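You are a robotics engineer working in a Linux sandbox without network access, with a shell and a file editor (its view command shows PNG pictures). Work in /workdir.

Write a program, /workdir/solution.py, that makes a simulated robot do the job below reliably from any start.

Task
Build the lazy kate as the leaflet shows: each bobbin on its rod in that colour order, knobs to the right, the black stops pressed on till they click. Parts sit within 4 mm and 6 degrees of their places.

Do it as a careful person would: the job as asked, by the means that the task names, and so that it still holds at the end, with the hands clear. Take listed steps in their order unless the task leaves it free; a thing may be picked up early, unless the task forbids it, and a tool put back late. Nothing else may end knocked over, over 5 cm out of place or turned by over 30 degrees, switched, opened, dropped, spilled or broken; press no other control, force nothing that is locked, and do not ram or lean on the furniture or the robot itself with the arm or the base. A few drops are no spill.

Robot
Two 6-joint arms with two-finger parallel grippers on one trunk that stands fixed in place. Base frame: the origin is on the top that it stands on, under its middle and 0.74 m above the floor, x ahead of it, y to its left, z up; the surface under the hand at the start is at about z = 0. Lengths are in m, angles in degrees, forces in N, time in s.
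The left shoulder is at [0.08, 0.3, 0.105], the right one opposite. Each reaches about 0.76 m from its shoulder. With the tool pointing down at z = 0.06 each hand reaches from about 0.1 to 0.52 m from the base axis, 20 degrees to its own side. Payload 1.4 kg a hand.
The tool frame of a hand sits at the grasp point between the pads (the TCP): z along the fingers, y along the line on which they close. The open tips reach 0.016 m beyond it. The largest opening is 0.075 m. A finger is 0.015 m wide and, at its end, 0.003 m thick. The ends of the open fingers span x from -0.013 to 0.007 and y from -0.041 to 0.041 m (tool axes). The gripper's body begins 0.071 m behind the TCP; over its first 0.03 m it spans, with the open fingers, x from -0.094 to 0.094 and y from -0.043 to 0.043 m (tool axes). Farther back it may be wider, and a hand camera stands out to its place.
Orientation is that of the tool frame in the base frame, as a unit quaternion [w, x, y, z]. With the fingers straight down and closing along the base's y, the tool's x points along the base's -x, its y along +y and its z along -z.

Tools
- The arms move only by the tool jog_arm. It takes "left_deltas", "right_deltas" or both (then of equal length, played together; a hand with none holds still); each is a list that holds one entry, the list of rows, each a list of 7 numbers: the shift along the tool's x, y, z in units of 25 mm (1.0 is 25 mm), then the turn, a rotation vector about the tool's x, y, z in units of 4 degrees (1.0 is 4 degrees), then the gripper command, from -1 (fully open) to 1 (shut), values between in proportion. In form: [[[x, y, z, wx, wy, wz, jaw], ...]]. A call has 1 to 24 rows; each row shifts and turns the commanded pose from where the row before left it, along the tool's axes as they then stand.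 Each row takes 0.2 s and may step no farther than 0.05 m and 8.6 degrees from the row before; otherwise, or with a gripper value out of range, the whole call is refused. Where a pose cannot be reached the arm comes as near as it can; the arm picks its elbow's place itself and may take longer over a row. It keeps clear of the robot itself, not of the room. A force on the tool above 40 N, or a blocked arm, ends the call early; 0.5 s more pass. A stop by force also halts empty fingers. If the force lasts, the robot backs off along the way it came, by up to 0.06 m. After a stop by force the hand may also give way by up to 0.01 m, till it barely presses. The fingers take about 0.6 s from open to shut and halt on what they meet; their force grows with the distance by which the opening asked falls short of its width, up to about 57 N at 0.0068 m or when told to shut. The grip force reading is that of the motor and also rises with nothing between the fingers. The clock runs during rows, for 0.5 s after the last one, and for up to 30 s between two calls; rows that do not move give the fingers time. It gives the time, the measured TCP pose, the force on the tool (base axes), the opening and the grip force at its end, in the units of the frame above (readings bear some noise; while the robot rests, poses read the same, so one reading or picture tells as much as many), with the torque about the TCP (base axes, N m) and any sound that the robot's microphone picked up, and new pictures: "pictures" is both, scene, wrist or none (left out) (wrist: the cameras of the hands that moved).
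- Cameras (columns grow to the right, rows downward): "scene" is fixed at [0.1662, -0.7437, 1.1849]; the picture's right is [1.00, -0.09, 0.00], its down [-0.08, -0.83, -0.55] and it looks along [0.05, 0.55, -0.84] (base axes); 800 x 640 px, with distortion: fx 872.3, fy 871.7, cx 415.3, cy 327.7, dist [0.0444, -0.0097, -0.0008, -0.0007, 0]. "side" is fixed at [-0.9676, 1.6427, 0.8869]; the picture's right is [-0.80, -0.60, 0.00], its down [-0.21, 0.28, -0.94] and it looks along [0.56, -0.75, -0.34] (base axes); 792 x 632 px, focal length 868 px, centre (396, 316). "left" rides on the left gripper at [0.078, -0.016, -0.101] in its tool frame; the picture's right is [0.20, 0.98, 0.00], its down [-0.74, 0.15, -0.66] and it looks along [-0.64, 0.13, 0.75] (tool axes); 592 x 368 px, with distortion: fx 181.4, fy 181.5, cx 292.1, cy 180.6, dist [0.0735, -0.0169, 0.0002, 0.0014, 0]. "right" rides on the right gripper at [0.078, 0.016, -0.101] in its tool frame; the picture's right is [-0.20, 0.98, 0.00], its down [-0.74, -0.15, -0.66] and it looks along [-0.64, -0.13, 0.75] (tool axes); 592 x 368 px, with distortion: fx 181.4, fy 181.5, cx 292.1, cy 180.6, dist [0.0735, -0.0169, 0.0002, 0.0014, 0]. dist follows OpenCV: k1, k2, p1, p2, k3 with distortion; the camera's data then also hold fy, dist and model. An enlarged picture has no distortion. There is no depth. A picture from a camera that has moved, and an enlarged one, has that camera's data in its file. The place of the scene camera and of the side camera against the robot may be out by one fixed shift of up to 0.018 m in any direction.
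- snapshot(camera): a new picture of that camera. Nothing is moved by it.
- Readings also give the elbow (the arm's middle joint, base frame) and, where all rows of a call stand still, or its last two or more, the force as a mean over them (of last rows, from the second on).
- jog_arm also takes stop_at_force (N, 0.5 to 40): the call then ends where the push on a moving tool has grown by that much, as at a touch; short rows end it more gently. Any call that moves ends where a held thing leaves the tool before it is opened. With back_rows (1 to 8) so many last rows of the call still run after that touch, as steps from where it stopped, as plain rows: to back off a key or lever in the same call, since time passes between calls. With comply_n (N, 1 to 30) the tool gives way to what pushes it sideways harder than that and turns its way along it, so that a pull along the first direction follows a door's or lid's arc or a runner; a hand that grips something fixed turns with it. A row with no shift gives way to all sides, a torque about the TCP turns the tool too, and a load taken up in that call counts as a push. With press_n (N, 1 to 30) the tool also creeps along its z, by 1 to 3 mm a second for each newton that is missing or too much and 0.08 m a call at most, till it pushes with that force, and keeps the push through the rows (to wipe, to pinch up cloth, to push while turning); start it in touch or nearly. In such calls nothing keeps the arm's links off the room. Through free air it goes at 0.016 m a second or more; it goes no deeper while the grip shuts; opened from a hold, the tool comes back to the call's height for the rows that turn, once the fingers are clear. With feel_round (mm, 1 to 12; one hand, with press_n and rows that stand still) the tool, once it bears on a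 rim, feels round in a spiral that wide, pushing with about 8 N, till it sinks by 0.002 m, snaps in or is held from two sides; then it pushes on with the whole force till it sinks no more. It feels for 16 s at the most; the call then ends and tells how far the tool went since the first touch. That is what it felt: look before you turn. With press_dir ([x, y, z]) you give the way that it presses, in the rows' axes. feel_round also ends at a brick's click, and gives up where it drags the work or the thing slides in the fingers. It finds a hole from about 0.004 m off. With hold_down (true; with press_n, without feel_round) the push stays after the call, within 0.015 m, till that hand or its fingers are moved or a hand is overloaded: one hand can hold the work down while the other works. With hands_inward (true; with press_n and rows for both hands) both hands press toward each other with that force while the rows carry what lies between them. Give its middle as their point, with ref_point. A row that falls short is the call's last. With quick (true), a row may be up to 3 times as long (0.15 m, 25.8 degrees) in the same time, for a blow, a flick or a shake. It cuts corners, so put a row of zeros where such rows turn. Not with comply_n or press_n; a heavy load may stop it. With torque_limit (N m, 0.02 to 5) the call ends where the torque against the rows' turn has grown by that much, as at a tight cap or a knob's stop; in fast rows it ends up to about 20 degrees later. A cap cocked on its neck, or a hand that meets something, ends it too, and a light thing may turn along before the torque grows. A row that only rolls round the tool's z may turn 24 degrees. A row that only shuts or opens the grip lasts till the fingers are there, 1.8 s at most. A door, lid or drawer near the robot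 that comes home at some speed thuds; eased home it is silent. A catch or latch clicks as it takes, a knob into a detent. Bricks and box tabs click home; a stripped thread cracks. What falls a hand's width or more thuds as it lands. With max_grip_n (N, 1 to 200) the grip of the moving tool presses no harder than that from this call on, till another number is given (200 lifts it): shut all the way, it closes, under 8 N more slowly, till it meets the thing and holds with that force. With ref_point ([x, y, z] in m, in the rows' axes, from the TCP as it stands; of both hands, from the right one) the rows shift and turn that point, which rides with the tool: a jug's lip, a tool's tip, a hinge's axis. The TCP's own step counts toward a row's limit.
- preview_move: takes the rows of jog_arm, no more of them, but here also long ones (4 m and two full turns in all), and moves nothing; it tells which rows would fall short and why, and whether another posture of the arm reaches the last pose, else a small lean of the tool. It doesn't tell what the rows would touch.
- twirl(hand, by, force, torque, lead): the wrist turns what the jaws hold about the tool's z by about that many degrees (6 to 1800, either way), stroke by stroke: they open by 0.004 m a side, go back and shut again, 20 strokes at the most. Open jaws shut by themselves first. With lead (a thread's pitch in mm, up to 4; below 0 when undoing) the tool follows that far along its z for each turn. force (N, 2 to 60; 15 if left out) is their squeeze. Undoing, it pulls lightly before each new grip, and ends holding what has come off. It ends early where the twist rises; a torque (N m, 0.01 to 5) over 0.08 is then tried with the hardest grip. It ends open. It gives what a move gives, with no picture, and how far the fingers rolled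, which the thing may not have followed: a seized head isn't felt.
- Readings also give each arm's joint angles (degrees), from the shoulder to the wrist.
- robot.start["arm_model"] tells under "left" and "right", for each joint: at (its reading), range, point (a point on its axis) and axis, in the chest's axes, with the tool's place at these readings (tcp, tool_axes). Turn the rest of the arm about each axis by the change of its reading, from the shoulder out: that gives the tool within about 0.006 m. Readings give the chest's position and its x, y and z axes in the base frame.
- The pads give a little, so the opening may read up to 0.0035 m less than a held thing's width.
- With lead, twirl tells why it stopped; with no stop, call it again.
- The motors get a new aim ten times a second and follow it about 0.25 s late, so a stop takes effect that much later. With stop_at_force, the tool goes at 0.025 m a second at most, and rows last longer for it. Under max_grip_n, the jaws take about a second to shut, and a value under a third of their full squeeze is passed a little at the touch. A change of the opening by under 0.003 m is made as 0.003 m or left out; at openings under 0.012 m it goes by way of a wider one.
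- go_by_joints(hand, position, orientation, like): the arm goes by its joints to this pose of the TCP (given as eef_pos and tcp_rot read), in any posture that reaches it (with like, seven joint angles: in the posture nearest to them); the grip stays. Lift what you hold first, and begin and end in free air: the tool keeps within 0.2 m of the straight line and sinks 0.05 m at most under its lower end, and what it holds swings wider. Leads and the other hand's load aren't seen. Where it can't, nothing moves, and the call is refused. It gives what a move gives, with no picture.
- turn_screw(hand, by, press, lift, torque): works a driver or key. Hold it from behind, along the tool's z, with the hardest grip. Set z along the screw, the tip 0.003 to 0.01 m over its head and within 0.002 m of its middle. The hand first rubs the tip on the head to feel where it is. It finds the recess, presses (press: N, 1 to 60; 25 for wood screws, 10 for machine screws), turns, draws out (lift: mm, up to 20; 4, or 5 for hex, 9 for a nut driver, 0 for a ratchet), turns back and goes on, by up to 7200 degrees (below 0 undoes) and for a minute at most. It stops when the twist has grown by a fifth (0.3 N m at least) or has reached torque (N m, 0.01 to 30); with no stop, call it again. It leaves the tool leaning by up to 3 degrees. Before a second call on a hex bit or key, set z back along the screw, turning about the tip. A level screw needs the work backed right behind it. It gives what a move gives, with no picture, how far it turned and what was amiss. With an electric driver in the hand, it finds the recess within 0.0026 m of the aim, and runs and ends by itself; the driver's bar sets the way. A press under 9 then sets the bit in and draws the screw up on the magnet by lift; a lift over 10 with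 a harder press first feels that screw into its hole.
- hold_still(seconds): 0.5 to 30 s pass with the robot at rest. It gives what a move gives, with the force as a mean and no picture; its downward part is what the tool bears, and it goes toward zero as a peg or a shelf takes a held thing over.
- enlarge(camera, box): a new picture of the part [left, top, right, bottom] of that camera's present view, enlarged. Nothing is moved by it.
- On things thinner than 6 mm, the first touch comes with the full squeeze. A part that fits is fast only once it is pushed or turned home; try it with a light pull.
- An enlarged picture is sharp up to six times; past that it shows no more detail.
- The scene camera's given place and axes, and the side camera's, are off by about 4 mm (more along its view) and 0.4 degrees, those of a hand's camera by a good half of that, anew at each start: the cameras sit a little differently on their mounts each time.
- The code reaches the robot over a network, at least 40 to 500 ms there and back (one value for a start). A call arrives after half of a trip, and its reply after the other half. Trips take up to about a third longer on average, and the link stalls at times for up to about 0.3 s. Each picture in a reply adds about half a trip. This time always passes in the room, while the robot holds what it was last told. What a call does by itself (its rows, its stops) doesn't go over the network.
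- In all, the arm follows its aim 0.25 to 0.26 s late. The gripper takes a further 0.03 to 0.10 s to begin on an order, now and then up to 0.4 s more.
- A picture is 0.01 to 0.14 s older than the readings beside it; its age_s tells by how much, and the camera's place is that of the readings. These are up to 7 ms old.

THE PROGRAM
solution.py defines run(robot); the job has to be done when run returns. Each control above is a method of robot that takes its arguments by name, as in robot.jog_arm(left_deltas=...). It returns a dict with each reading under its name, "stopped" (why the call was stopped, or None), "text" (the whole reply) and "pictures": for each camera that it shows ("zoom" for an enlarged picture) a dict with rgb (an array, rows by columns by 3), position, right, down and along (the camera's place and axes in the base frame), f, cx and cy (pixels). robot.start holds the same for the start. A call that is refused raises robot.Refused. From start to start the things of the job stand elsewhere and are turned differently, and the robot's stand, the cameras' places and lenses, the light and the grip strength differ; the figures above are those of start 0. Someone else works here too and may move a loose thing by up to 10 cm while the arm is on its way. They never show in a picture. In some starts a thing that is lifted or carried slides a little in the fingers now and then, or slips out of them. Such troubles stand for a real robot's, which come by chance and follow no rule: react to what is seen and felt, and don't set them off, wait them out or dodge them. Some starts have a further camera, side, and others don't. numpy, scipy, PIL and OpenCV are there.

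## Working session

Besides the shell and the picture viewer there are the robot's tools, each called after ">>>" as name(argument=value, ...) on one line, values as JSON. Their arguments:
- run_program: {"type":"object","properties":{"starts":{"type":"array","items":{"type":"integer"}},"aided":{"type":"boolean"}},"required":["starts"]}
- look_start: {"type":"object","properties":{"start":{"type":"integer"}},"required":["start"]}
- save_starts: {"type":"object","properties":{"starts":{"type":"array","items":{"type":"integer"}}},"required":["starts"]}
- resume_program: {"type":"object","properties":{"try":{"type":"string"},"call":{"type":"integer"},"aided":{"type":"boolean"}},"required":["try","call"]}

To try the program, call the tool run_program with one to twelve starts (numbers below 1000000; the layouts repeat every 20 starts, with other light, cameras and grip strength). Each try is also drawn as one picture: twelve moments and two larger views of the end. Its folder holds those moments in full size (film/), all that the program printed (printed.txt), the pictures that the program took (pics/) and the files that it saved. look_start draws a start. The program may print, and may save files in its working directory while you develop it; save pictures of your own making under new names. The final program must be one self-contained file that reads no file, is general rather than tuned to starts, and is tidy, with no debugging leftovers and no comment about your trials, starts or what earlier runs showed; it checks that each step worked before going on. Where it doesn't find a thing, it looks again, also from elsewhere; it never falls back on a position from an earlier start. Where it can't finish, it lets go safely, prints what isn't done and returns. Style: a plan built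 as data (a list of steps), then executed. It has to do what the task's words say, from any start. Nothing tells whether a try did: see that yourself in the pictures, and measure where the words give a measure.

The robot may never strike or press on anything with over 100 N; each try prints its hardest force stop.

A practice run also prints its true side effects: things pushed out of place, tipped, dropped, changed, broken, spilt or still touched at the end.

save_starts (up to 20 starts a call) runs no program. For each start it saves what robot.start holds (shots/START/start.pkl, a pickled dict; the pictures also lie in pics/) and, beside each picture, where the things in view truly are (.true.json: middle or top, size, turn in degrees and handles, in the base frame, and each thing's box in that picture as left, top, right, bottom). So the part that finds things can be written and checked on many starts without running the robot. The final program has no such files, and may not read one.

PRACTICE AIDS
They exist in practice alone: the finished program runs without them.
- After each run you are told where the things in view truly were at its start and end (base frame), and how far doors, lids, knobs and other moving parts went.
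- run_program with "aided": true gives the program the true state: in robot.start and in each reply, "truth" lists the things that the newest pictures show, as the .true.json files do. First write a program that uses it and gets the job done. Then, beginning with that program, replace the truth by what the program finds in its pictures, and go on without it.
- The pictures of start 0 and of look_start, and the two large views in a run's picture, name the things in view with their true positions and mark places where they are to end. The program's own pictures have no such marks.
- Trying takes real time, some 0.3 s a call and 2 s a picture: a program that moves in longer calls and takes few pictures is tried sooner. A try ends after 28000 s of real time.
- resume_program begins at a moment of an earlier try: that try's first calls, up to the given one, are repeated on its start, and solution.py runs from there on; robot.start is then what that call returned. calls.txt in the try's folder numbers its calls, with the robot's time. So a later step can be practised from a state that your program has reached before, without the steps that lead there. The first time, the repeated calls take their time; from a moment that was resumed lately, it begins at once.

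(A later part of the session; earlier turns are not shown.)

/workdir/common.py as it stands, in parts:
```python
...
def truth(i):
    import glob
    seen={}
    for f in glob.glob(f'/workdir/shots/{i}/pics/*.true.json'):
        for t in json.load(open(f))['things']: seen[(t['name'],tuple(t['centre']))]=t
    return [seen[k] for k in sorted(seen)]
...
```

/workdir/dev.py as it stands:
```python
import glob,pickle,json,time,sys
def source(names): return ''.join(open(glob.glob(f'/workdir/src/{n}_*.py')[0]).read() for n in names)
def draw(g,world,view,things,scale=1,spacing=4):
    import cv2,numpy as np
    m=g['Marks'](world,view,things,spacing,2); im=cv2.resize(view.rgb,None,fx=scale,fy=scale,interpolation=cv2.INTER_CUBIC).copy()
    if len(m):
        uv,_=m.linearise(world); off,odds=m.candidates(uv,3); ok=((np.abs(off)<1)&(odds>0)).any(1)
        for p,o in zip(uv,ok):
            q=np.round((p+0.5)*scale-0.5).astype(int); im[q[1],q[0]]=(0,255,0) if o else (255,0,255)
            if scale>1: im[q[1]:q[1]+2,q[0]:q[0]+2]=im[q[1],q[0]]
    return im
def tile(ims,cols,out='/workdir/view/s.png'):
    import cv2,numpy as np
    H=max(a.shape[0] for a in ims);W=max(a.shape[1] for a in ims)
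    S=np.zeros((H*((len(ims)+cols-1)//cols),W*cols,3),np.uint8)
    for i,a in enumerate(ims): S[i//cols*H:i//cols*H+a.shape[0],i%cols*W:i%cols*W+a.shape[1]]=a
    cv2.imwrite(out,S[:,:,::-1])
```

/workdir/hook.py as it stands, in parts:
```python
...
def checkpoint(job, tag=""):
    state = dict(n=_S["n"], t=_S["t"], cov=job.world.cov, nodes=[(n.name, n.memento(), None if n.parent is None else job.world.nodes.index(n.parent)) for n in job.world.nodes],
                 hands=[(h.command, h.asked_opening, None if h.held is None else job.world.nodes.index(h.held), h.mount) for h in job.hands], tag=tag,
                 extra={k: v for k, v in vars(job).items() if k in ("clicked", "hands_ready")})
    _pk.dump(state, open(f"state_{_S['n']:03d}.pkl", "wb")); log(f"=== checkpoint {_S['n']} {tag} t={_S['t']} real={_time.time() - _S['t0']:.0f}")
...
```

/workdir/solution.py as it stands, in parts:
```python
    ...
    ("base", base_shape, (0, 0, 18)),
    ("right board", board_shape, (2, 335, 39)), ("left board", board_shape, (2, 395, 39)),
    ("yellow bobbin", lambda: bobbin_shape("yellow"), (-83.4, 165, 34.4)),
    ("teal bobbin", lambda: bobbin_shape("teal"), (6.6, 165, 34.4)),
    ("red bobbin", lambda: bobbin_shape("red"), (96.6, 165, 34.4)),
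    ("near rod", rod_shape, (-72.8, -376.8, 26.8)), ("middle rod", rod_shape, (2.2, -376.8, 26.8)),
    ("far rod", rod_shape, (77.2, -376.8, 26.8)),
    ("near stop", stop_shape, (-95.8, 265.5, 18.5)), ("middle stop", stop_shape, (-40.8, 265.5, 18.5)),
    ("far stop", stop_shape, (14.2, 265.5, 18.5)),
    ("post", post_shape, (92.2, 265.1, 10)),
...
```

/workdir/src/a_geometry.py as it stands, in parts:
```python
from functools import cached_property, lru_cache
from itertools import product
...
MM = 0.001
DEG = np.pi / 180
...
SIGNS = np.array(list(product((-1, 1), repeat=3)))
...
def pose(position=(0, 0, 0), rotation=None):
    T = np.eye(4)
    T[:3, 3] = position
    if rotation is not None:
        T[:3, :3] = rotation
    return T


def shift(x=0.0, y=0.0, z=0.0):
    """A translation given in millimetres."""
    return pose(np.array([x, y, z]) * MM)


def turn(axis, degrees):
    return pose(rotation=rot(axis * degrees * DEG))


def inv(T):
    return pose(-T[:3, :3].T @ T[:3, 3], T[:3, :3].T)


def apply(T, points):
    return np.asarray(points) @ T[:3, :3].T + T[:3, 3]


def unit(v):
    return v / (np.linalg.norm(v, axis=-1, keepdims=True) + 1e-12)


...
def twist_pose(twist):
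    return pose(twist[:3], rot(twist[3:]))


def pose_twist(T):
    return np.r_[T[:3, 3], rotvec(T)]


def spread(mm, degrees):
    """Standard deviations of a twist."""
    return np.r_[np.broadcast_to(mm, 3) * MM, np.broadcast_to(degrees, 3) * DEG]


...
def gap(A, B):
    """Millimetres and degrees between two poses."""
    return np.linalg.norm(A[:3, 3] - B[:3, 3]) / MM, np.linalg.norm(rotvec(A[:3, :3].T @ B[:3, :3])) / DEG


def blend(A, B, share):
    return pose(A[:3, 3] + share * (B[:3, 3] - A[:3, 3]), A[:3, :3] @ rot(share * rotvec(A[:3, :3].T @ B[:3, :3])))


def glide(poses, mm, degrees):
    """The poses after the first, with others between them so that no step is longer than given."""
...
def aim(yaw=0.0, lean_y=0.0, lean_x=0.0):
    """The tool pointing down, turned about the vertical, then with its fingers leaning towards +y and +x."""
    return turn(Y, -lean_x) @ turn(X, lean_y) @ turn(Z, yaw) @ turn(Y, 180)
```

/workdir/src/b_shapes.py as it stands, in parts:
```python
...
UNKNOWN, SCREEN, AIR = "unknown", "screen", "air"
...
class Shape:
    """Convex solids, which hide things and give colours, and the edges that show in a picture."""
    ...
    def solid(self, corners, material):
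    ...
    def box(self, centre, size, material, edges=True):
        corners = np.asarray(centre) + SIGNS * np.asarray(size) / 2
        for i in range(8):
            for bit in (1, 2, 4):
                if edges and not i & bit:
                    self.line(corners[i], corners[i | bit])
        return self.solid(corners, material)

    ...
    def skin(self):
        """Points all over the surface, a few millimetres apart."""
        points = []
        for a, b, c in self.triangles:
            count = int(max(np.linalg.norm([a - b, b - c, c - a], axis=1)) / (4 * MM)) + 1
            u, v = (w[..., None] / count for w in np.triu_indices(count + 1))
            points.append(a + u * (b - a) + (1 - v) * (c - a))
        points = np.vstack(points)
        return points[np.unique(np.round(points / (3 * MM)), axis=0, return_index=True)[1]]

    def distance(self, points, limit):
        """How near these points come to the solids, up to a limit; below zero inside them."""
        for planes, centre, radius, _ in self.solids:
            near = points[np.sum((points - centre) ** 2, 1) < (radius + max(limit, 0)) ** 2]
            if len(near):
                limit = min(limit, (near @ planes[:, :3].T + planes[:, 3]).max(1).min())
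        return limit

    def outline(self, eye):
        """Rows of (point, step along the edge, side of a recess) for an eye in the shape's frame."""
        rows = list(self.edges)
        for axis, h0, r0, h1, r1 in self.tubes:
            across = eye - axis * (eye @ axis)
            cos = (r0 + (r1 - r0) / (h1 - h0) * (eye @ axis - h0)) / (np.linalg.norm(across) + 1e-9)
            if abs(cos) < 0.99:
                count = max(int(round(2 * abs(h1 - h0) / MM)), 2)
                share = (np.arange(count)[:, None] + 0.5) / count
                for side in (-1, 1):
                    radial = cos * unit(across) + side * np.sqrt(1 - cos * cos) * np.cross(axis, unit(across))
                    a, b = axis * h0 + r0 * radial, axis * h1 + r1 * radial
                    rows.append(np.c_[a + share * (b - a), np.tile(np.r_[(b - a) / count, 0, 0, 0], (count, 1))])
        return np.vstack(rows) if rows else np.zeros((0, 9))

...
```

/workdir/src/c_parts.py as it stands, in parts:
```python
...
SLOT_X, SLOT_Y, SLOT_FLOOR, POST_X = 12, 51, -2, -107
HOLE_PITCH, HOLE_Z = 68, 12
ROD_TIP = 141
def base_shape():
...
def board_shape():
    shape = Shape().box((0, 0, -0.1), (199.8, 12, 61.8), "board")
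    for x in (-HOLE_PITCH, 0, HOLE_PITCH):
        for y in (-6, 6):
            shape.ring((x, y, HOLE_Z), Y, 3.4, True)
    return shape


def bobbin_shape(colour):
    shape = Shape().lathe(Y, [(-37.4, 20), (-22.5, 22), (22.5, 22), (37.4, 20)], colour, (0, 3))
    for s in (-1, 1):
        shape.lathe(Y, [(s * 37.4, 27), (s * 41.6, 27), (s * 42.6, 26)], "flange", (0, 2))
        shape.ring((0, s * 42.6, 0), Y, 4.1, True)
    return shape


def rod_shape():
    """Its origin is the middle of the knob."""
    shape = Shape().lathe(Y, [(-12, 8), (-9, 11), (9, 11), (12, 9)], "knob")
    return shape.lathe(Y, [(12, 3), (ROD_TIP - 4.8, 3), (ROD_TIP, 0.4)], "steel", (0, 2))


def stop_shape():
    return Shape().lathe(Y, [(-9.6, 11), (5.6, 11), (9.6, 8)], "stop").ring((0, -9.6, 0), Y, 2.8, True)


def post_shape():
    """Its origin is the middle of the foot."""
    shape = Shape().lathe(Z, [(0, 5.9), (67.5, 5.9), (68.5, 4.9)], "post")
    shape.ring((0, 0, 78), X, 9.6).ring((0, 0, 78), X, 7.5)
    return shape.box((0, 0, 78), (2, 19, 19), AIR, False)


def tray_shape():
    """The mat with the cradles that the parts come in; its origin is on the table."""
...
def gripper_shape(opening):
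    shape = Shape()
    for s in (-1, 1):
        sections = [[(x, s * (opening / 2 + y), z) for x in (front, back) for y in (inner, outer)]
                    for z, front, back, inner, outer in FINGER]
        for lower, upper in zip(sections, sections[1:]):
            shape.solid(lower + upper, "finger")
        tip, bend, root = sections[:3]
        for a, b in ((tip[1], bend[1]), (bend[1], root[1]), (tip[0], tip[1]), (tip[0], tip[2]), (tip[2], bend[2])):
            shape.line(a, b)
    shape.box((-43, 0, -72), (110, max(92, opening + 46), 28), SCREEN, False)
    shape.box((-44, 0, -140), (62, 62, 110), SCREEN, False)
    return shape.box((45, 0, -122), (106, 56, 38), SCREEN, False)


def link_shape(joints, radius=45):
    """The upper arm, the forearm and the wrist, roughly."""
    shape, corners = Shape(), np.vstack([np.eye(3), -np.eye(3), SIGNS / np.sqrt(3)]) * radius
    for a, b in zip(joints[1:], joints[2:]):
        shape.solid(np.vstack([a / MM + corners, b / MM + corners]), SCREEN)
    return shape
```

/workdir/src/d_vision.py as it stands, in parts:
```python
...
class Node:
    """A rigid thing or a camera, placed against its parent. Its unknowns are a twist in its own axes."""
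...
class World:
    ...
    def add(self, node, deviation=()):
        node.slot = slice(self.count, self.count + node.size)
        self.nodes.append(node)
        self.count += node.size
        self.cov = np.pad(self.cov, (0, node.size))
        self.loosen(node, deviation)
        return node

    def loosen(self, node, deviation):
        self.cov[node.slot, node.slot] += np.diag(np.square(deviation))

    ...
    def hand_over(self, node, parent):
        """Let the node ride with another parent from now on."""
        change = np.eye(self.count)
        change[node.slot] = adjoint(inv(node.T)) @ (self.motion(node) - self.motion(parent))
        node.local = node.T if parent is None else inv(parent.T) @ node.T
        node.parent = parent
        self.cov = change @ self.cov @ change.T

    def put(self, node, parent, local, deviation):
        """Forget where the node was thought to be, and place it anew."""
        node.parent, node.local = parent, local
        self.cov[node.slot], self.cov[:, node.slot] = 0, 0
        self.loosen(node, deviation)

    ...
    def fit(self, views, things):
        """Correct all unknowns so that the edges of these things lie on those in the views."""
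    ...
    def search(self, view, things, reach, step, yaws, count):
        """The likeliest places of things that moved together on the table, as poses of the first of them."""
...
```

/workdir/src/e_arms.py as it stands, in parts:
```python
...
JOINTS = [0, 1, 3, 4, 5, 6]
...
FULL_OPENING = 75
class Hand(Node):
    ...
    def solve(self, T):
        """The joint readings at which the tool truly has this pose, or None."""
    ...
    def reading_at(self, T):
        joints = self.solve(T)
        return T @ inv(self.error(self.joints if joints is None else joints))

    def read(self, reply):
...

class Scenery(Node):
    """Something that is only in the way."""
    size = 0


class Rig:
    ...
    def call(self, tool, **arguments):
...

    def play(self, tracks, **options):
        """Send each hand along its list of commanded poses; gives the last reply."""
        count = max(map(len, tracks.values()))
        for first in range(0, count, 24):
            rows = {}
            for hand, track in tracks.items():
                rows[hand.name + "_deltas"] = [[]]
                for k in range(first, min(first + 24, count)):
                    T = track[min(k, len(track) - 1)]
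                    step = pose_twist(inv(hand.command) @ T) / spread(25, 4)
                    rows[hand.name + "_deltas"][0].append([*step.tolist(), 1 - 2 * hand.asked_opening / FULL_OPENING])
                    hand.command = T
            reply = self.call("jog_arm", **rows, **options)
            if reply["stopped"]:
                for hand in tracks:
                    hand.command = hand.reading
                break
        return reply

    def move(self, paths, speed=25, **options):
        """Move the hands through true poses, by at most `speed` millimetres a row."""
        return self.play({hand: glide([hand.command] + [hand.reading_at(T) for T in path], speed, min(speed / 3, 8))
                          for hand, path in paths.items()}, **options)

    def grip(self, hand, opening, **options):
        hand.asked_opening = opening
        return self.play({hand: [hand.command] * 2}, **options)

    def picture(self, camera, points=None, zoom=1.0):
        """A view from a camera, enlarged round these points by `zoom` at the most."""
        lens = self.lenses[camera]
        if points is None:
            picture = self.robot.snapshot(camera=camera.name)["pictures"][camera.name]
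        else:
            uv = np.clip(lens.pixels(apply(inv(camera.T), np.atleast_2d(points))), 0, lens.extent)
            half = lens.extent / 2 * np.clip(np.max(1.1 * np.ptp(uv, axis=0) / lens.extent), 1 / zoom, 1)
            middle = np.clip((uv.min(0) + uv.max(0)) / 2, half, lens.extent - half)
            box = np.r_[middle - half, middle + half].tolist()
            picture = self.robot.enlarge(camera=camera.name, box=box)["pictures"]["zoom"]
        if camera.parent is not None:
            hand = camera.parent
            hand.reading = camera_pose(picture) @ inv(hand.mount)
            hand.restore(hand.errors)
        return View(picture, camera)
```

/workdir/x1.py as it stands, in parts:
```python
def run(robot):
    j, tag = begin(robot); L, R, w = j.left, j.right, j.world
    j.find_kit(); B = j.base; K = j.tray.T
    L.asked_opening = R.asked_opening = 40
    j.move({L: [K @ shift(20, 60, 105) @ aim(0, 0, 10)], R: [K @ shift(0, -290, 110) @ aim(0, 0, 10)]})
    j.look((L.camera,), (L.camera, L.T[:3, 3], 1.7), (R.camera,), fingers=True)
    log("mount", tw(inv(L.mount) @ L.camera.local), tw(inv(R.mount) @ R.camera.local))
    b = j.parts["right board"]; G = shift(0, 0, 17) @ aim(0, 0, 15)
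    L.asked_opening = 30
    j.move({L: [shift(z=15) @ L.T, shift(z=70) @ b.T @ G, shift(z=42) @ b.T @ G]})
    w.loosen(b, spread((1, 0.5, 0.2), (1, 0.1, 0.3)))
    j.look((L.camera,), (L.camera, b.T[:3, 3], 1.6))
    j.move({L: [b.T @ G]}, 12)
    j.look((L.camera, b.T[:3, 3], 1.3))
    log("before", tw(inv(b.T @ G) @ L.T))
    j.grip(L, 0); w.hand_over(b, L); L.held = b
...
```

```bash
cd /workdir; python3 - <<'E'
s=open('src/c_parts.py').read()
s=s.replace('''    return shape.box((45, 0, -122), (106, 56, 38), SCREEN, False)''','''    return shape.box((30, 0, -122), (90, 46, 16), SCREEN, False).box((86, 0, -110), (30, 64, 30), SCREEN, False)''')
s=s.replace('''def link_shape(joints, radius=45):
    """The upper arm, the forearm and the wrist, roughly."""
    shape, corners = Shape(), np.vstack([np.eye(3), -np.eye(3), SIGNS / np.sqrt(3)]) * radius
    for a, b in zip(joints[1:], joints[2:]):
        shape.solid(np.vstack([a / MM + corners, b / MM + corners]), SCREEN)
    return shape''','''def link_shape(joints):
    """The upper arm, the forearm and the wrist, roughly."""
    shape, ball = Shape(), np.vstack([np.eye(3), -np.eye(3), SIGNS / np.sqrt(3)])
    balls = [joint / MM + radius * ball for joint, radius in zip(joints[1:], (55, 100, 60, 50, 35))]
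    for a, b in zip(balls, balls[1:]):
        shape.solid(np.vstack([a, b]), SCREEN)
    return shape


def surroundings_shape():
    """Room that is left to the things round the tray."""
    shape = Shape().box((250, 0, 140), (190, 700, 280), AIR, False)
    return shape.box((0, 565, 55), (400, 200, 110), AIR, False).box((0, -565, 33), (400, 200, 66), AIR, False)''')
open('src/c_parts.py','w').write(s)

s=open('src/a_geometry.py').read()
s=s.replace("from functools import","from collections import namedtuple\nfrom functools import")
s+='''

def level(T):
    """The frame rolled about its y axis till its z axis is as upright as can be."""
    x = unit(np.cross(T[:3, 1], Z))
    return pose(T[:3, 3], np.c_[x, T[:3, 1], np.cross(x, T[:3, 1])])
'''
open('src/a_geometry.py','w').write(s)

s=open('src/e_arms.py').read()
a=s.index("    def play(self, tracks"); b=s.index("    def picture(self")
s=s[:a]+'''    def play(self, tracks, **options):
        """Send each hand along its list of commanded poses; gives the last reply."""
        count = max(map(len, tracks.values()))
        for first in range(0, count, 24):
            pieces = {hand: [hand.command] + [track[min(k, len(track) - 1)] for k in range(first, min(first + 24, count))]
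                      for hand, track in tracks.items()}
            rows = {hand.name + "_deltas": [[[*(pose_twist(inv(A) @ B) / spread(25, 4)).tolist(),
                                              1 - 2 * hand.asked_opening / FULL_OPENING]
                                             for A, B in zip(piece, piece[1:])]] for hand, piece in pieces.items()}
            reply = self.call("jog_arm", **rows, **options)
            for hand, piece in pieces.items():
                hand.command = piece[-1]
                if reply["stopped"]:
                    hand.command = min(glide(piece, 0.3, 0.3), key=lambda T: sum(gap(T, hand.reading)))
            if reply["stopped"]:
                break
        return reply

    def move(self, paths, speed=25, **options):
        """Move the hands through true poses, by at most `speed` millimetres a row."""
        return self.play({hand: glide([hand.command] + [hand.reading_at(T) for T in path], speed, min(speed / 3, 8))
                          for hand, path in paths.items()}, **options)

    def nudge(self, hand, goals, speed, **options):
        """As `move`, but reckoned from where the hand has come to rest, so that its lag is kept out."""
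        lag = hand.command @ inv(hand.reading)
        return self.play({hand: glide([hand.command] + [lag @ hand.reading_at(T) for T in goals], speed, speed / 2)},
                         **options)

    def settle(self, hand, goal, mm=0.6, degrees=0.4, point=np.eye(4)):
        """Work a point that rides with the hand towards its goal, against the friction of the joints."""
        for _ in range(5):
            miss = gap(hand.T @ point, goal @ point)
            if miss[0] < mm and miss[1] < degrees:
                break
            share = np.clip(1 - 1 / max(miss[0], 1), 0.55, 1)
            self.play({hand: glide([hand.command, hand.command @ inv(hand.T) @ blend(hand.T, goal, share)], 4, 2)})

    def grip(self, hand, opening):
        hand.asked_opening = opening
        return self.play({hand: [hand.command] * 2})

    def clearance(self, hand, T, ignore=(), opening=None, limit=14):
        """Millimetres between the hand at this pose, with what it holds, and all else."""
        points = apply(T, gripper_shape(round(hand.opening if opening is None else opening)).skin)
        if hand.held:
            points = np.vstack([points, apply(T @ hand.held.local, hand.held.shape.skin)])
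        room = min(limit * MM, points[:, 2].min())
        for node in self.world.nodes:
            if node.shape is not None and node not in (hand, hand.links, hand.held, *ignore):
                room = node.shape.distance(points, node.T, room)
        return room / MM

    def within_reach(self, hand, T):
        """The pose, leaning away from the shoulder by as little as brings it within the joints' ranges."""
        axis = unit(np.cross(T[:3, 3] - hand.pivots[0], Z))
        leans = [pose(T[:3, 3], turn(axis, lean)[:3, :3] @ T[:3, :3]) for lean in (0, 6, 12, 18, 24, 30, -8, -16)]
        return next((lean for lean in leans if hand.slack(lean) > 3), None)

    def route(self, hand, goal):
        """Poses that take the hand to the goal, over all that is in the way."""
        opening = hand.opening if hand.held else max(hand.opening, hand.asked_opening)
        for margin in (10, 4):
            for height in np.arange(max(hand.T[2, 3], goal[2, 3]), 0.25, 0.012):
                ends = [pose((*T[:2, 3], height), T[:3, :3]) for T in (hand.T, goal)]
                way = []
                for T in ends[:1] + glide(ends, 22, 8):
                    T = self.within_reach(hand, T)
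                    if T is None or self.clearance(hand, T, opening=opening) < margin:
                        break
                    way.append(T)
                else:
                    return way + [goal]
        raise Setback(f"the {hand.name} hand has no free way")

    def travel(self, goals):
        for _ in range(2):
            reply = self.move({hand: self.route(hand, goal) for hand, goal in goals.items()})
            if reply["stopped"]:
                raise Setback(reply["stopped"])
            astray = [hand for hand in goals if np.any(np.greater(gap(hand.reading, hand.command), (4.5, 2)))]
            if not astray:
                break
            for hand in astray:
                hand.command = hand.reading

'''+s[b:]
s=s.replace('''class Scenery(Node):''','''class Setback(Exception):
    """Something didn't go as planned; the step is to be tried again."""


class Scenery(Node):''')
open('src/e_arms.py','w').write(s)

s=open('src/b_shapes.py').read()
a=s.index("    def distance(self"); b=s.index("    def outline(self")
s=s[:a]+'''    def distance(self, points, T, limit):
        """How near points come to the solids at the pose T, up to a limit; below zero inside them."""
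        middle = points.mean(0)
        extent = np.abs(points - middle).max() * np.sqrt(3)
        middle, local = apply(inv(T), middle), None
        for planes, centre, radius, _ in self.solids:
            if np.max(planes[:, :3] @ middle + planes[:, 3]) < extent + limit:
                local = apply(inv(T), points) if local is None else local
                near = local[np.sum((local - centre) ** 2, 1) < (radius + max(limit, 0)) ** 2]
                if len(near):
                    limit = min(limit, (planes[:, :3] @ near.T + planes[:, 3:]).max(0).min())
        return limit

'''+s[b:]
s=s.replace("np.round(points / (3 * MM))","np.round(points / (4 * MM))")
open('src/b_shapes.py','w').write(s)
E
cat > src/f_job.py <<'E'


# ---------------------------------------------------------------- the kit

def end_grasp(side, lean, room):
    """Fingertips round a knob or a stop, leaning away from the board that will be `room` from its middle."""
    sin, cos = np.sin(lean * DEG), np.cos(lean * DEG)
    height = 7 * sin + 16 * cos - 6
    edge = 5.2 * cos + 16 * sin + (19 - height - 5.2 * sin + 16 * cos) * np.tan(max(42 - lean, 0) * DEG)
    return shift(0, side * (edge + 2 - room), height) @ aim(-90 * side, -lean * side)


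ROLLS = [turn(Y, angle) for angle in (0, -10, 10, -20, 20, -30, 30, -40, 40)]

# A kind of part: its width in the jaws, how far above a grasp the fingers are clear of it, the poses of the tool
# on it (best first) and the turns that leave it as it is.
Kind = namedtuple("Kind", "width headroom grasps turns")
BASE = Kind(None, None, [], [np.eye(4)])
BOARD = Kind(12, 42, [shift(z=17) @ aim(0, 0, lean) for lean in (15, 22, 8, 30, 0, 36)], [np.eye(4), turn(Z, 180)])
BOBBIN = Kind(44, 52, [shift(y=7) @ aim(-90, lean) for lean in (-28, -35, -20, -12, -4)],
              ROLLS + [turn(Z, 180) @ roll for roll in ROLLS])
ROD = Kind(22, 30, [end_grasp(-1, lean, 12) for lean in (25, 20, 30, 15)], ROLLS)
STOP = Kind(22, 30, [end_grasp(1, lean, 9.6) for lean in (38, 45, 30, 24)], ROLLS)
POST = Kind(12, 62, [shift(z=36) @ aim(-90, lean) @ shift(-1, 0, -16) for lean in (-20, -28, -10, 0)],
            [np.eye(4), turn(Z, 180)])

BOARD_Z = SLOT_FLOOR + 31
ROD_Z = BOARD_Z + HOLE_Z
KNOB_Y = -SLOT_Y - 6 - 12
STOP_Y = SLOT_Y + 6 + 10
FAR, MIDDLE, NEAR = SLOT_X + HOLE_PITCH, SLOT_X, SLOT_X - HOLE_PITCH

# Each part: its kind and shape, its cradle (against the tray) and its seat (against the base).
KIT = {
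    "base": (BASE, base_shape(), (0, 0, 18), (0, 0, 0)),
    "right board": (BOARD, board_shape(), (2, 335, 39), (SLOT_X, -SLOT_Y, BOARD_Z)),
    "left board": (BOARD, board_shape(), (2, 395, 39), (SLOT_X, SLOT_Y, BOARD_Z)),
    "teal bobbin": (BOBBIN, bobbin_shape("teal"), (6.6, 165, 34.4), (FAR, 0, ROD_Z)),
    "yellow bobbin": (BOBBIN, bobbin_shape("yellow"), (-83.4, 165, 34.4), (MIDDLE, 0, ROD_Z)),
    "red bobbin": (BOBBIN, bobbin_shape("red"), (96.6, 165, 34.4), (NEAR, 0, ROD_Z)),
    "far rod": (ROD, rod_shape(), (77.2, -376.8, 26.8), (FAR, KNOB_Y, ROD_Z)),
    "middle rod": (ROD, rod_shape(), (2.2, -376.8, 26.8), (MIDDLE, KNOB_Y, ROD_Z)),
    "near rod": (ROD, rod_shape(), (-72.8, -376.8, 26.8), (NEAR, KNOB_Y, ROD_Z)),
    "far stop": (STOP, stop_shape(), (14.2, 265.5, 18.5), (FAR, STOP_Y, ROD_Z)),
    "middle stop": (STOP, stop_shape(), (-40.8, 265.5, 18.5), (MIDDLE, STOP_Y, ROD_Z)),
    "near stop": (STOP, stop_shape(), (-95.8, 265.5, 18.5), (NEAR, STOP_Y, ROD_Z)),
    "post": (POST, post_shape(), (92.2, 265.1, 10), (POST_X, 0, SLOT_FLOOR)),
}


class Part(Node):
    def __init__(self, name, kind, shape, cradle, seat, tray):
        super().__init__(name, shift(*cradle), shape, tray)
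        self.kind, self.seat = kind, shift(*seat)
        self.round = kind.turns[-1][1, 1] ** 2 > 0.99 and len(kind.turns) > 2
        self.placing = np.eye(4)

    def upright(self):
        """Its pose, with no roll about the axis if it is round."""
        return level(self.T) if self.round else self.T

    def corners(self, margin=0):
        """The corners of a box round it, in the base frame."""
        low, high = self.shape.skin.min(0), self.shape.skin.max(0)
        return apply(self.T, (low + high) / 2 + SIGNS * ((high - low) / 2 + margin * MM))

    def miss(self):
        """How far it is from its seat: millimetres and degrees, in the base's axes."""
        T = inv(self.base.T @ self.seat) @ self.T
        if self.round:
            T = level(T)
        return min((pose_twist(T @ symmetry) / spread(1, 1) for symmetry in self.kind.turns),
                   key=lambda twist: np.linalg.norm(twist[3:]))


# ---------------------------------------------------------------- handling

class Job(Rig):
    def __init__(self, robot):
        super().__init__(robot)
        self.tray = self.world.add(Node("tray", shift(330, 0, 0), tray_shape()), spread(0, 0))
        self.world.add(Scenery("surroundings", np.eye(4), surroundings_shape(), self.tray))
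        self.parts = {name: self.world.add(Part(name, *entry, self.tray), spread(0, 0)) for name, entry in KIT.items()}
        self.base = self.parts["base"]
        for part in self.parts.values():
            part.base = self.base
        self.things = [self.tray, *self.parts.values()]

    def look(self, *shots, fingers=False):
        views = [self.picture(*shot) for shot in shots]
        return self.world.fit(views, self.things + self.hands * fingers)

    def on_base(self, *points):
        return apply(self.base.T, np.array(points) * MM)

    def stir_base(self, mm):
        self.world.loosen(self.base, spread((mm, mm, 0), (0, 0, mm / 2)))

    def rating(self, hand, poses, ignore=(), opening=None, room=4):
        """How far inside the joints' ranges and how free of other things the hand is at these poses."""
        slack = min(hand.slack(T) for T in poses)
        if slack < 2:
            return slack - 100
        free = min(self.clearance(hand, T, ignore, opening, room) for T in poses)
        return min(slack, 12) + 6 * (free - room)

    def choose(self, hand, poses):
        """The first of these poses that suits the hand, or else the least bad."""
        return max(enumerate(poses), key=lambda pair: self.rating(hand, [pair[1]], room=14) - 0.3 * pair[0])[1]

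    def plan_grasp(self, hand, part, stations):
        """The grasp, and the part's turns for picking and placing it, that suit both ends of the way."""
        opening, start = part.kind.width + 14, part.upright()
        ends = [[self.base.T @ part.seat @ station for station in stations], [start, start @ shift(z=part.kind.headroom)]]
        best = (-np.inf,)
        for order, grasp in enumerate(part.kind.grasps):
            choice = []
            for frames, room in zip(ends, (2, 3)):
                top = (-np.inf,)
                for rank, symmetry in enumerate(part.kind.turns):
                    if top[0] >= 12 - 0.5 * (rank % 9):
                        continue
                    poses = [frame @ symmetry @ grasp for frame in frames]
                    top = max(top, (self.rating(hand, poses, [part, *self.hands], opening, room) - 0.5 * (rank % 9), rank))
                choice.append(top)
            score = choice[0][0] + choice[1][0] - order
            best = max(best, (score, order, choice[1][1], choice[0][1]))
            if score > 22 - order:
                break
        if best[0] < -60:
            raise Setback(f"the {part.name} can't be reached")
        return part.kind.grasps[best[1]], part.kind.turns[best[2]], part.kind.turns[best[3]]

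    def fetch(self, hand, part, stations, others={}):
        """Look at the part from close by, take it and lift it."""
        grasp, picking, part.placing = self.plan_grasp(hand, part, stations)
        above = shift(z=part.kind.headroom) @ grasp
        hand.asked_opening = part.kind.width + 14
        self.travel({hand: part.upright() @ picking @ above, **others})
        self.world.loosen(part, spread((1, 1, 0.3), (0.3, 0.1, 1)))
        self.look((hand.camera,), (hand.camera, part.corners(6), 4))
        part.local = inv(part.parent.T) @ part.upright() @ picking
        self.move({hand: [part.T @ above, part.T @ shift(z=8) @ grasp, part.T @ shift(z=1) @ grasp]}, 8)
        self.settle(hand, part.T @ grasp, 1.2, 1)
        self.close_on(hand, part)
        self.move({hand: [shift(z=26) @ hand.T]}, 7)
        self.look((hand.camera, part.corners(6), 3))

    def close_on(self, hand, part):
        self.grip(hand, 0)
        if not -4.5 < hand.opening - part.kind.width < 1.5:
            raise Setback(f"the fingers missed the {part.name}")
        self.world.hand_over(part, hand)
        self.world.loosen(part, spread(0.8, 1.2))
        hand.held = part

    def release(self, hand, deviation):
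        """Open the fingers, leaving the part to the base, and draw them off it."""
        part, hand.held = hand.held, None
        self.world.hand_over(part, self.base)
        self.world.loosen(part, deviation)
        away = shift(*(part.T[:3, 2] * part.kind.headroom)) @ hand.T
        self.grip(hand, part.kind.width + 12)
        self.move({hand: [self.within_reach(hand, away)]}, 10)

    def holding(self, part, offset=np.eye(4)):
        """The pose of the hand at which the part that it holds is offset so from its seat."""
        return self.base.T @ part.seat @ offset @ part.placing @ inv(part.local)

    def line_up(self, part, offset, shots, point=np.eye(4), mm=0.8, degrees=0.5):
        """Look and correct till a point of the held part is where it belongs at this offset from its seat."""
        hand = part.parent
        for attempt in range(4):
            self.world.loosen(part, spread(0.15, 0.1))
            self.look(*shots())
            miss = gap(hand.T @ part.local @ point, self.holding(part, offset) @ part.local @ point)
            if miss[0] > mm or miss[1] > degrees:
                self.settle(hand, self.holding(part, offset), mm, degrees, part.local @ point)
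            if miss[0] < 2.5 * mm and miss[1] < 2 * degrees:
                return
        raise Setback(f"the {part.name} couldn't be lined up")

    def watch_post(self, hand):
        """Where the free hand looks on from."""
        if hand is self.right:
            return self.choose(hand, [self.base.T @ shift(x, y, 95) @ aim(yaw, lean, 15)
                                      for x, y, yaw, lean in ((20, -160, 50, 20), (20, -175, 35, 10), (20, -190, 20, 0))])

    # ------------------------------------------------------------ the steps

    def find_kit(self):
        view = self.lenses[self.scene]
        guides = [self.tray, self.base] + [part for part in self.parts.values() if part.kind is BOBBIN]
        found = self.world.search(view, guides, 180, 5, (-8, -4, 0, 4, 8), 3)
        self.world.put(self.tray, None, found[0][1], spread((6, 6, 0.3), (0.05, 0.05, 2)))
        for part in self.parts.values():
            self.world.loosen(part, spread((0.7, 0.7, 0.15), (0.05, 0.05, 0.3)))
        self.world.fit([view], self.things)
        self.world.fit(list(self.lenses.values()), self.things)
        for hand, other, y in ((self.right, self.left, 260), (self.left, self.right, -260)):
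            hand.asked_opening = 30
            self.travel({hand: self.choose(hand, [self.base.T @ shift(0, np.sign(y) * -20, 75) @ aim(0, 0, lean)
                                                  for lean in (0, 10, 20, 30)]),
                         other: self.choose(other, [self.base.T @ shift(0, y, 115) @ aim(0, 0, lean) for lean in (10, 20, 30)])})
            self.look((hand.camera,), (other.camera,))
            self.look((hand.camera, hand.T[:3, 3], 1.8), fingers=True)

    def stand_board(self, board):
        """Dip one corner into the slot, draw it to the slot's wall and end, then swing the board down."""
        def tipped(x, y, depth, pitch, roll):
            return shift(x - 100, y, 12 - depth - 31) @ turn(Y, -pitch) @ turn(X, roll) @ shift(100, 0, 31)

        def shots():
            slot = self.on_base(*[(SLOT_X + x, board.seat[1, 3] / MM, z) for x in (-110, 110) for z in (0, 75)])
            return (left.camera, slot, 1.7), (right.camera, slot, 2.5)

        left, right = self.hands
        hover = tipped(4, 2, -5, 7, 5)
        right.asked_opening = 5
        self.fetch(left, board, [tipped(4, 2, -30, 7, 5), np.eye(4)], {right: self.watch_post(right)})
        self.travel({left: self.holding(board, tipped(4, 2, -16, 7, 5))})
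        self.stir_base(0.5)
        self.look((left.camera,), (right.camera,))
        self.move({left: [self.holding(board, hover)]}, 5)
        self.line_up(board, hover, shots, inv(board.placing) @ shift(-100, 0, -31))
        self.nudge(left, [self.holding(board, tipped(*station)) for station in (
            (4, 2, 3, 7, 5), (4, -2.5, 4, 7, 5), (4, -1, 6, 7, 2), (4, 0, 8, 6, 0))], 1.5)
        self.world.loosen(board, spread(0.5, 1))
        self.stir_base(1)
        self.look(*shots())
        log("dipped", board.miss(), apply(inv(self.base.T @ board.seat) @ board.T @ inv(board.placing), np.array([-100, 0, -31]) * MM) / MM + [100, 0, 31])
        self.move({left: [self.holding(board, tipped(*station)) for station in (
            (-2.5, 0, 8, 5, 0), (-2, 0, 8, 0, 0), (0, 0, 18, 0, 0))]}, 1.5)
        self.world.loosen(board, spread(0.5, 1))
        self.stir_base(1)
        self.look(*shots())
        log("seated", board.miss())
        self.release(left, spread(0.3, 0.7))
        self.look(*shots())
        log("released", board.miss())

    def thread(self, bobbin, rod):
        """Start the rod in the right board, hold the bobbin in line, and push the rod through."""
        def rod_shots():
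            tip = apply(rod.T, ROD_TIP * MM * Y)
            return (left.camera, [rod.T[:3, 3], *self.on_base((x, 30, 60)), tip], 2.5), (right.camera, self.on_base((-90, -57, 60), (115, -57, 10)), 2.5)

        def drawn(tip_y):
            return shift(y=tip_y - ROD_TIP - KNOB_Y)

        left, right = self.hands
        x = rod.seat[0, 3] / MM
        left.asked_opening = 5
        post = self.choose(left, [self.base.T @ shift(x - 10, -10, 105) @ aim(yaw, 0, lean)
                                  for yaw, lean in ((-20, 25), (-20, 35), (-35, 30), (-20, 15), (-35, 40))])
        self.fetch(right, rod, [drawn(-75), np.eye(4)], {left: post})
        self.travel({right: self.holding(rod, drawn(-75))})
        self.look((left.camera,), (right.camera,))
        self.move({right: [self.holding(rod, drawn(-61))]}, 5)
        self.line_up(rod, drawn(-61), rod_shots, shift(y=ROD_TIP))
        self.nudge(right, [self.holding(rod, drawn(-48))], 2)
        self.stir_base(0.5)
        self.world.loosen(rod, spread(0.2, 0.3))
        self.look(*rod_shots())
        log("started", rod.miss())

        self.fetch(left, bobbin, [shift(z=55), np.eye(4)])
        self.travel({left: self.holding(bobbin, shift(z=52))})
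        shots = lambda: [(left.camera, bobbin.corners(25), 2), (right.camera, self.on_base((-90, -57, 90), (115, -57, 10)), 2.5)]
        self.line_up(bobbin, shift(z=52), shots, mm=1, degrees=0.8)
        self.nudge(left, [self.holding(bobbin)], 5)
        self.line_up(bobbin, np.eye(4), shots)
        depth = next((y for y in range(30, -15, -5) if self.clearance(right, self.holding(rod, drawn(y)), self.things) > 12), -15)
        self.move({right: [self.holding(rod, drawn(depth))]}, 4)
        self.stir_base(0.5)
        self.world.loosen(rod, spread(0.3, 0.5))
        self.look(*shots())
        log("threaded", depth, rod.miss(), bobbin.miss())
        self.release(left, spread(1, 1))
        self.travel({left: self.choose(left, [self.base.T @ shift(x, 125, 85) @ aim(-90, -lean, roll)
                                              for lean, roll in ((35, 0), (35, 15), (25, 0), (35, -15), (45, 0))])})
        shots = lambda: [(left.camera, self.on_base((x - 50, 60, 10), (x + 50, 60, 70)), 3), (right.camera, self.on_base((-90, -57, 90), (115, -57, 10)), 2.5)]
        self.move({right: [self.holding(rod, drawn(40))]}, 4)
        self.look(*shots())
        log("before second", rod.miss(), bobbin.miss())
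        self.move({right: [self.holding(rod, shift(y=2))]}, 3)
        self.stir_base(1.5)
        self.world.loosen(rod, spread(0.3, 0.5))
        self.look(*shots())
        log("home", rod.miss(), bobbin.miss())
        self.release(right, spread(0.5, 0.7))
        self.look(*shots())
        log("released", rod.miss(), bobbin.miss())

    def press_stop(self, stop, rod):
        """Hold the rod by its knob and press the stop onto its tip till it clicks."""
        left, right = self.hands
        x = rod.seat[0, 3] / MM
        grasp, picking, rod.placing = self.plan_grasp(right, rod, [np.eye(4)])
        right.asked_opening = ROD.width + 14
        self.travel({right: rod.upright() @ picking @ shift(z=ROD.headroom) @ grasp})
        self.look((right.camera, rod.corners(30), 2))
        rod.local = inv(rod.parent.T) @ rod.upright() @ picking
        self.move({right: [rod.T @ shift(z=8) @ grasp, rod.T @ grasp]}, 8)
        self.settle(right, rod.T @ grasp)
        self.grip(right, 0)
        self.stir_base(1)
        self.fetch(left, stop, [shift(y=35), np.eye(4)])
        self.travel({left: self.holding(stop, shift(y=35))})
        shots = lambda: [(left.camera, self.on_base((x - 50, 60, 10), (x + 50, 60, 70)), 3)]
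        self.look((left.camera,), *shots())
        self.move({left: [self.holding(stop, shift(y=18))]}, 5)
        self.line_up(stop, shift(y=18), shots)
        checkpoint(self, "stop lined up")
        self.nudge(left, [self.holding(stop, shift(y=8))], 2)
        for push in range(10):
            along = self.base.T[:3, 1] * 3
            reply = self.play({hand: glide([hand.command, shift(*along * sign) @ hand.command], 1.5, 1) for hand, sign in ((left, -1), (right, 1))})
            if "click" in reply["text"] or reply["stopped"]:
                break
        self.stir_base(2)
        self.world.loosen(stop, spread(1, 1))
        self.look(*shots())
        log("pressed", stop.miss(), rod.miss())
        self.move({left: [self.holding(stop)], right: [rod.T @ grasp]}, 5)
        self.release(left, spread(1, 1))
        self.grip(right, ROD.width + 12)
        self.move({right: [rod.T @ shift(z=ROD.headroom) @ grasp]}, 10)
        self.look(*shots())
        log("released", stop.miss(), rod.miss())

    def plant_post(self, post):
        left, right = self.hands
        right.asked_opening = 5
        watch = self.choose(right, [self.base.T @ shift(x, -140, 75) @ aim(yaw, 25, 0) for x, yaw in ((-100, 80), (-90, 60), (-80, 45))])
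        self.fetch(left, post, [shift(z=30), np.eye(4)], {right: watch})
        self.travel({left: self.holding(post, shift(z=28))})
        shots = lambda: [(hand.camera, self.on_base((POST_X - 25, -25, 0), (POST_X + 25, 25, 80)), 3) for hand in self.hands]
        self.look((left.camera,), (right.camera,))
        self.move({left: [self.holding(post, shift(z=15))]}, 5)
        self.line_up(post, shift(z=15), shots, mm=0.5)
        checkpoint(self, "post lined up")
        self.nudge(left, [self.holding(post, shift(z=9))] + [self.holding(post, shift(r * np.cos(5 * r), r * np.sin(5 * r), 8)) for r in np.arange(0.4, 2.4, 0.2)], 1.5)
        self.move({left: [self.holding(post, shift(z=-5))]}, 2)
        self.stir_base(1)
        self.world.loosen(post, spread(1, 1))
        self.look(*shots())
        log("pressed", post.miss())
        self.release(left, spread(0.5, 1))
        self.look(*shots())
        log("released", post.miss())


Step = namedtuple("Step", "action parts")
PLAN = [
    Step(Job.find_kit, []),
    Step(Job.stand_board, ["right board"]),
    Step(Job.stand_board, ["left board"]),
    Step(Job.thread, ["teal bobbin", "far rod"]),
    Step(Job.thread, ["yellow bobbin", "middle rod"]),
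    Step(Job.thread, ["red bobbin", "near rod"]),
    Step(Job.press_stop, ["far stop", "far rod"]),
    Step(Job.press_stop, ["middle stop", "middle rod"]),
    Step(Job.press_stop, ["near stop", "near rod"]),
    Step(Job.plant_post, ["post"]),
]
E
cat > fake.py <<'E'
"kinematic stand-in: checks reach and clearance of the whole plan"
from dev import *; import common
exec(''.join(open(f).read() for f in sorted(glob.glob('/workdir/src/*.py'))))
np.set_printoptions(precision=0,suppress=True,linewidth=200)
log=lambda *a: None; checkpoint=lambda *a: None
class Fake:
    class Refused(Exception): pass
    def __init__(s,i): s.start=common.start(i); s.state=dict(s.start); s.t=0; s.worst={}; s.n=0; s.pics=0
    def jog_arm(s,**kw):
        j=s.job; s.n+=1; T={h:h.reading for h in j.hands if h.name+'_deltas' in kw}; N=len(kw[list(T)[0].name+'_deltas'][0]); s.t+=0.7+0.2*N; kept={h:h.local for h in j.hands}
        for k in range(N):
            for h in T:
                r=np.array(kw[h.name+'_deltas'][0][k]); assert np.linalg.norm(r[:3])<=2 and np.linalg.norm(r[3:6])*4<=8.6,r
                T[h]=T[h]@twist_pose(r[:6]*spread(25,4)); h.local=T[h]
            for h in T:
                w=(1-kw[h.name+'_deltas'][0][k][6])*37.5
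                if w<1: w=h.held.kind.width if h.held else min(j.parts.values(),key=lambda p: np.linalg.norm(p.T[:3,3]-h.T[:3,3])+(p.kind is BASE)).kind.width
                s.state[h.name+'_grip_width']=w*MM; held,h.held=h.held,None
                near=[p for p in j.parts.values() if np.linalg.norm(p.T[:3,3]-h.T[:3,3])<0.06 and w<=(p.kind.width or 0)+1]
                c=j.clearance(h,T[h],[held]+near,w); h.held=held
                o=s.worst.setdefault(h.name,[99,99]); o[0]=min(o[0],h.slack(T[h])); o[1]=min(o[1],c)
        for h in T:
            q=np.zeros(7); q[JOINTS]=np.degrees(h.solve(T[h])); x,y,z,w=Rotation.from_matrix(T[h][:3,:3]).as_quat()
            s.state.update({h.name+'_eef_pos':T[h][:3,3],h.name+'_tcp_rot':[w,x,y,z],h.name+'_joint angles':q})
        return dict(s.state,stopped=None,text='click' if 'stop' in str(getattr(j.left.held,'name','')) and j.left.held.miss()[1]<1 else '')
_plan=Job.plan_grasp
def plan(self,hand,part,st):
    g,a,b=_plan(self,hand,part,st); k=part.kind; idx=lambda L,T:[i for i,U in enumerate(L) if U is T][0]
    self.robot.notes.append(f"{part.name}:g{idx(k.grasps,g)},{idx(k.turns,a)},{idx(k.turns,b)}"); return g,a,b
Job.plan_grasp=plan
def look(self,*shots,**k): self.robot.pics+=len(shots); return {t:(90,100) for t in self.things}
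Job.look=look
for i in map(int,sys.argv[1:]):
    r=Fake(i); j=r.job=Job(r); b=[t for t in common.truth(i) if t['name']=='lazy kate base'][0]['centre']; print('start',i,b)
    j.world.search=lambda *a: [(1,pose([b[0],b[1],0]))]; j.world.fit=lambda *a: {t:(90,100) for t in j.things}
    for st in PLAN:
        t=time.time(); r.worst={}; r.notes=[]
        try: st.action(j,*[j.parts[n] for n in st.parts])
        except Setback as e: print('   SETBACK',e,r.notes); break
        print('  ',st.action.__name__,r.notes,{k:np.array(v) for k,v in r.worst.items()},'cpu %.1f'%(time.time()-t),'sim %.0f calls %d pics %d'%(r.t,r.n,r.pics))
E
export OMP_NUM_THREADS=1 OPENBLAS_NUM_THREADS=1; (timeout 550 python3 fake.py 0 14 10 > f1.txt 2>&1 &  timeout 550 python3 fake.py 9 1 13 > f2.txt 2>&1; wait); cat f1.txt f2.txt
```

```text
start 0 [0.315, 0.005, 0.018]
   SETBACK the left hand has no free way []
start 14 [0.315, -0.095, 0.018]
   SETBACK the left hand has no free way []
start 10 [0.315, -0.045, 0.018]
   SETBACK the left hand has no free way []
start 9 [0.315, 0.105, 0.018]
   SETBACK the left hand has no free way []
start 1 [0.265, -0.045, 0.018]
   SETBACK the right hand has no free way []
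start 13 [0.315, 0.055, 0.018]
   SETBACK the left hand has no free way []
```

```bash
cd /workdir; python3 - <<'E'
s=open('src/c_parts.py').read()
s=s.replace('''    shape = Shape().box((250, 0, 140), (190, 700, 280), AIR, False)''','''    shape = Shape().solid([(x, y, z) for x, z in ((150, 0), (275, 270), (400, 0)) for y in (-350, 350)], AIR)''')
open('src/c_parts.py','w').write(s)
s=open('src/e_arms.py').read()
s=s.replace("for margin in (10, 4):","for margin in (10, 4, -5):")
open('src/e_arms.py','w').write(s)
E
export OMP_NUM_THREADS=1 OPENBLAS_NUM_THREADS=1; (timeout 550 python3 fake.py 0 14 10 > f1.txt 2>&1 &  timeout 550 python3 fake.py 9 1 13 > f2.txt 2>&1; wait); cat f1.txt f2.txt
```

```text
start 0 [0.315, 0.005, 0.018]
   SETBACK the left hand has no free way []
start 14 [0.315, -0.095, 0.018]
   SETBACK the left hand has no free way []
start 10 [0.315, -0.045, 0.018]
   SETBACK the left hand has no free way []
start 9 [0.315, 0.105, 0.018]
   SETBACK the left hand has no free way []
start 1 [0.265, -0.045, 0.018]
   SETBACK the left hand has no free way []
start 13 [0.315, 0.055, 0.018]
   SETBACK the left hand has no free way []
```

```bash
cd /workdir; cat > t5.py <<'E'
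import sys; sys.argv=['x']
exec(open('fake.py').read())
r=Fake(0); j=r.job=Job(r); j.tray.local=pose([.315,.005,0]); L=j.left
print(L.slack(L.T), j.clearance(L,L.T), np.degrees(L.limits).T)
for y in (260,0,-20):
  for z in (60,100,140,180):
    print(y,z,[int(L.slack(j.base.T@shift(0,y,z)@aim(0,0,l))) for l in (0,10,20,30)],[int(j.clearance(L,j.base.T@shift(0,y,z)@aim(0,0,l))) for l in (0,10,20,30)])
t=time.time(); j.clearance(L,j.base.T@shift(0,200,60)@aim(0,0,0)); print(time.time()-t,len(gripper_shape(75).skin))
t=time.time(); L.slack(j.base.T@shift(0,200,60)@aim(0,0,0)); print(time.time()-t)
E
python3 t5.py
```

```text
5.093546567590353 14.0 [[-148.  -88.    2.  -88.    2. -118.]
 [ 173.  118.  175.   88.  178.  118.]]
260 60 [22, 32, 41, 40] [11, 11, 11, 11]
260 100 [13, 23, 32, 42] [14, 14, 14, 14]
260 140 [4, 14, 23, 33] [14, 14, 14, 14]
260 180 [-4, 4, 14, 24] [14, 14, 14, 14]
0 60 [13, 22, 31, 40] [14, 14, 14, 14]
0 100 [3, 13, 22, 31] [14, 14, 14, 14]
0 140 [-7, 3, 13, 22] [14, 14, 14, 14]
0 180 [-90, -9, 2, 12] [14, 14, 14, 14]
-20 60 [10, 20, 29, 38] [14, 14, 14, 14]
-20 100 [0, 11, 20, 29] [14, 14, 14, 14]
-20 140 [-12, 0, 10, 20] [14, 14, 14, 14]
-20 180 [-90, -16, -1, 9] [14, 14, 14, 14]
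0.014607429504394531 7794
0.0023963451385498047
```

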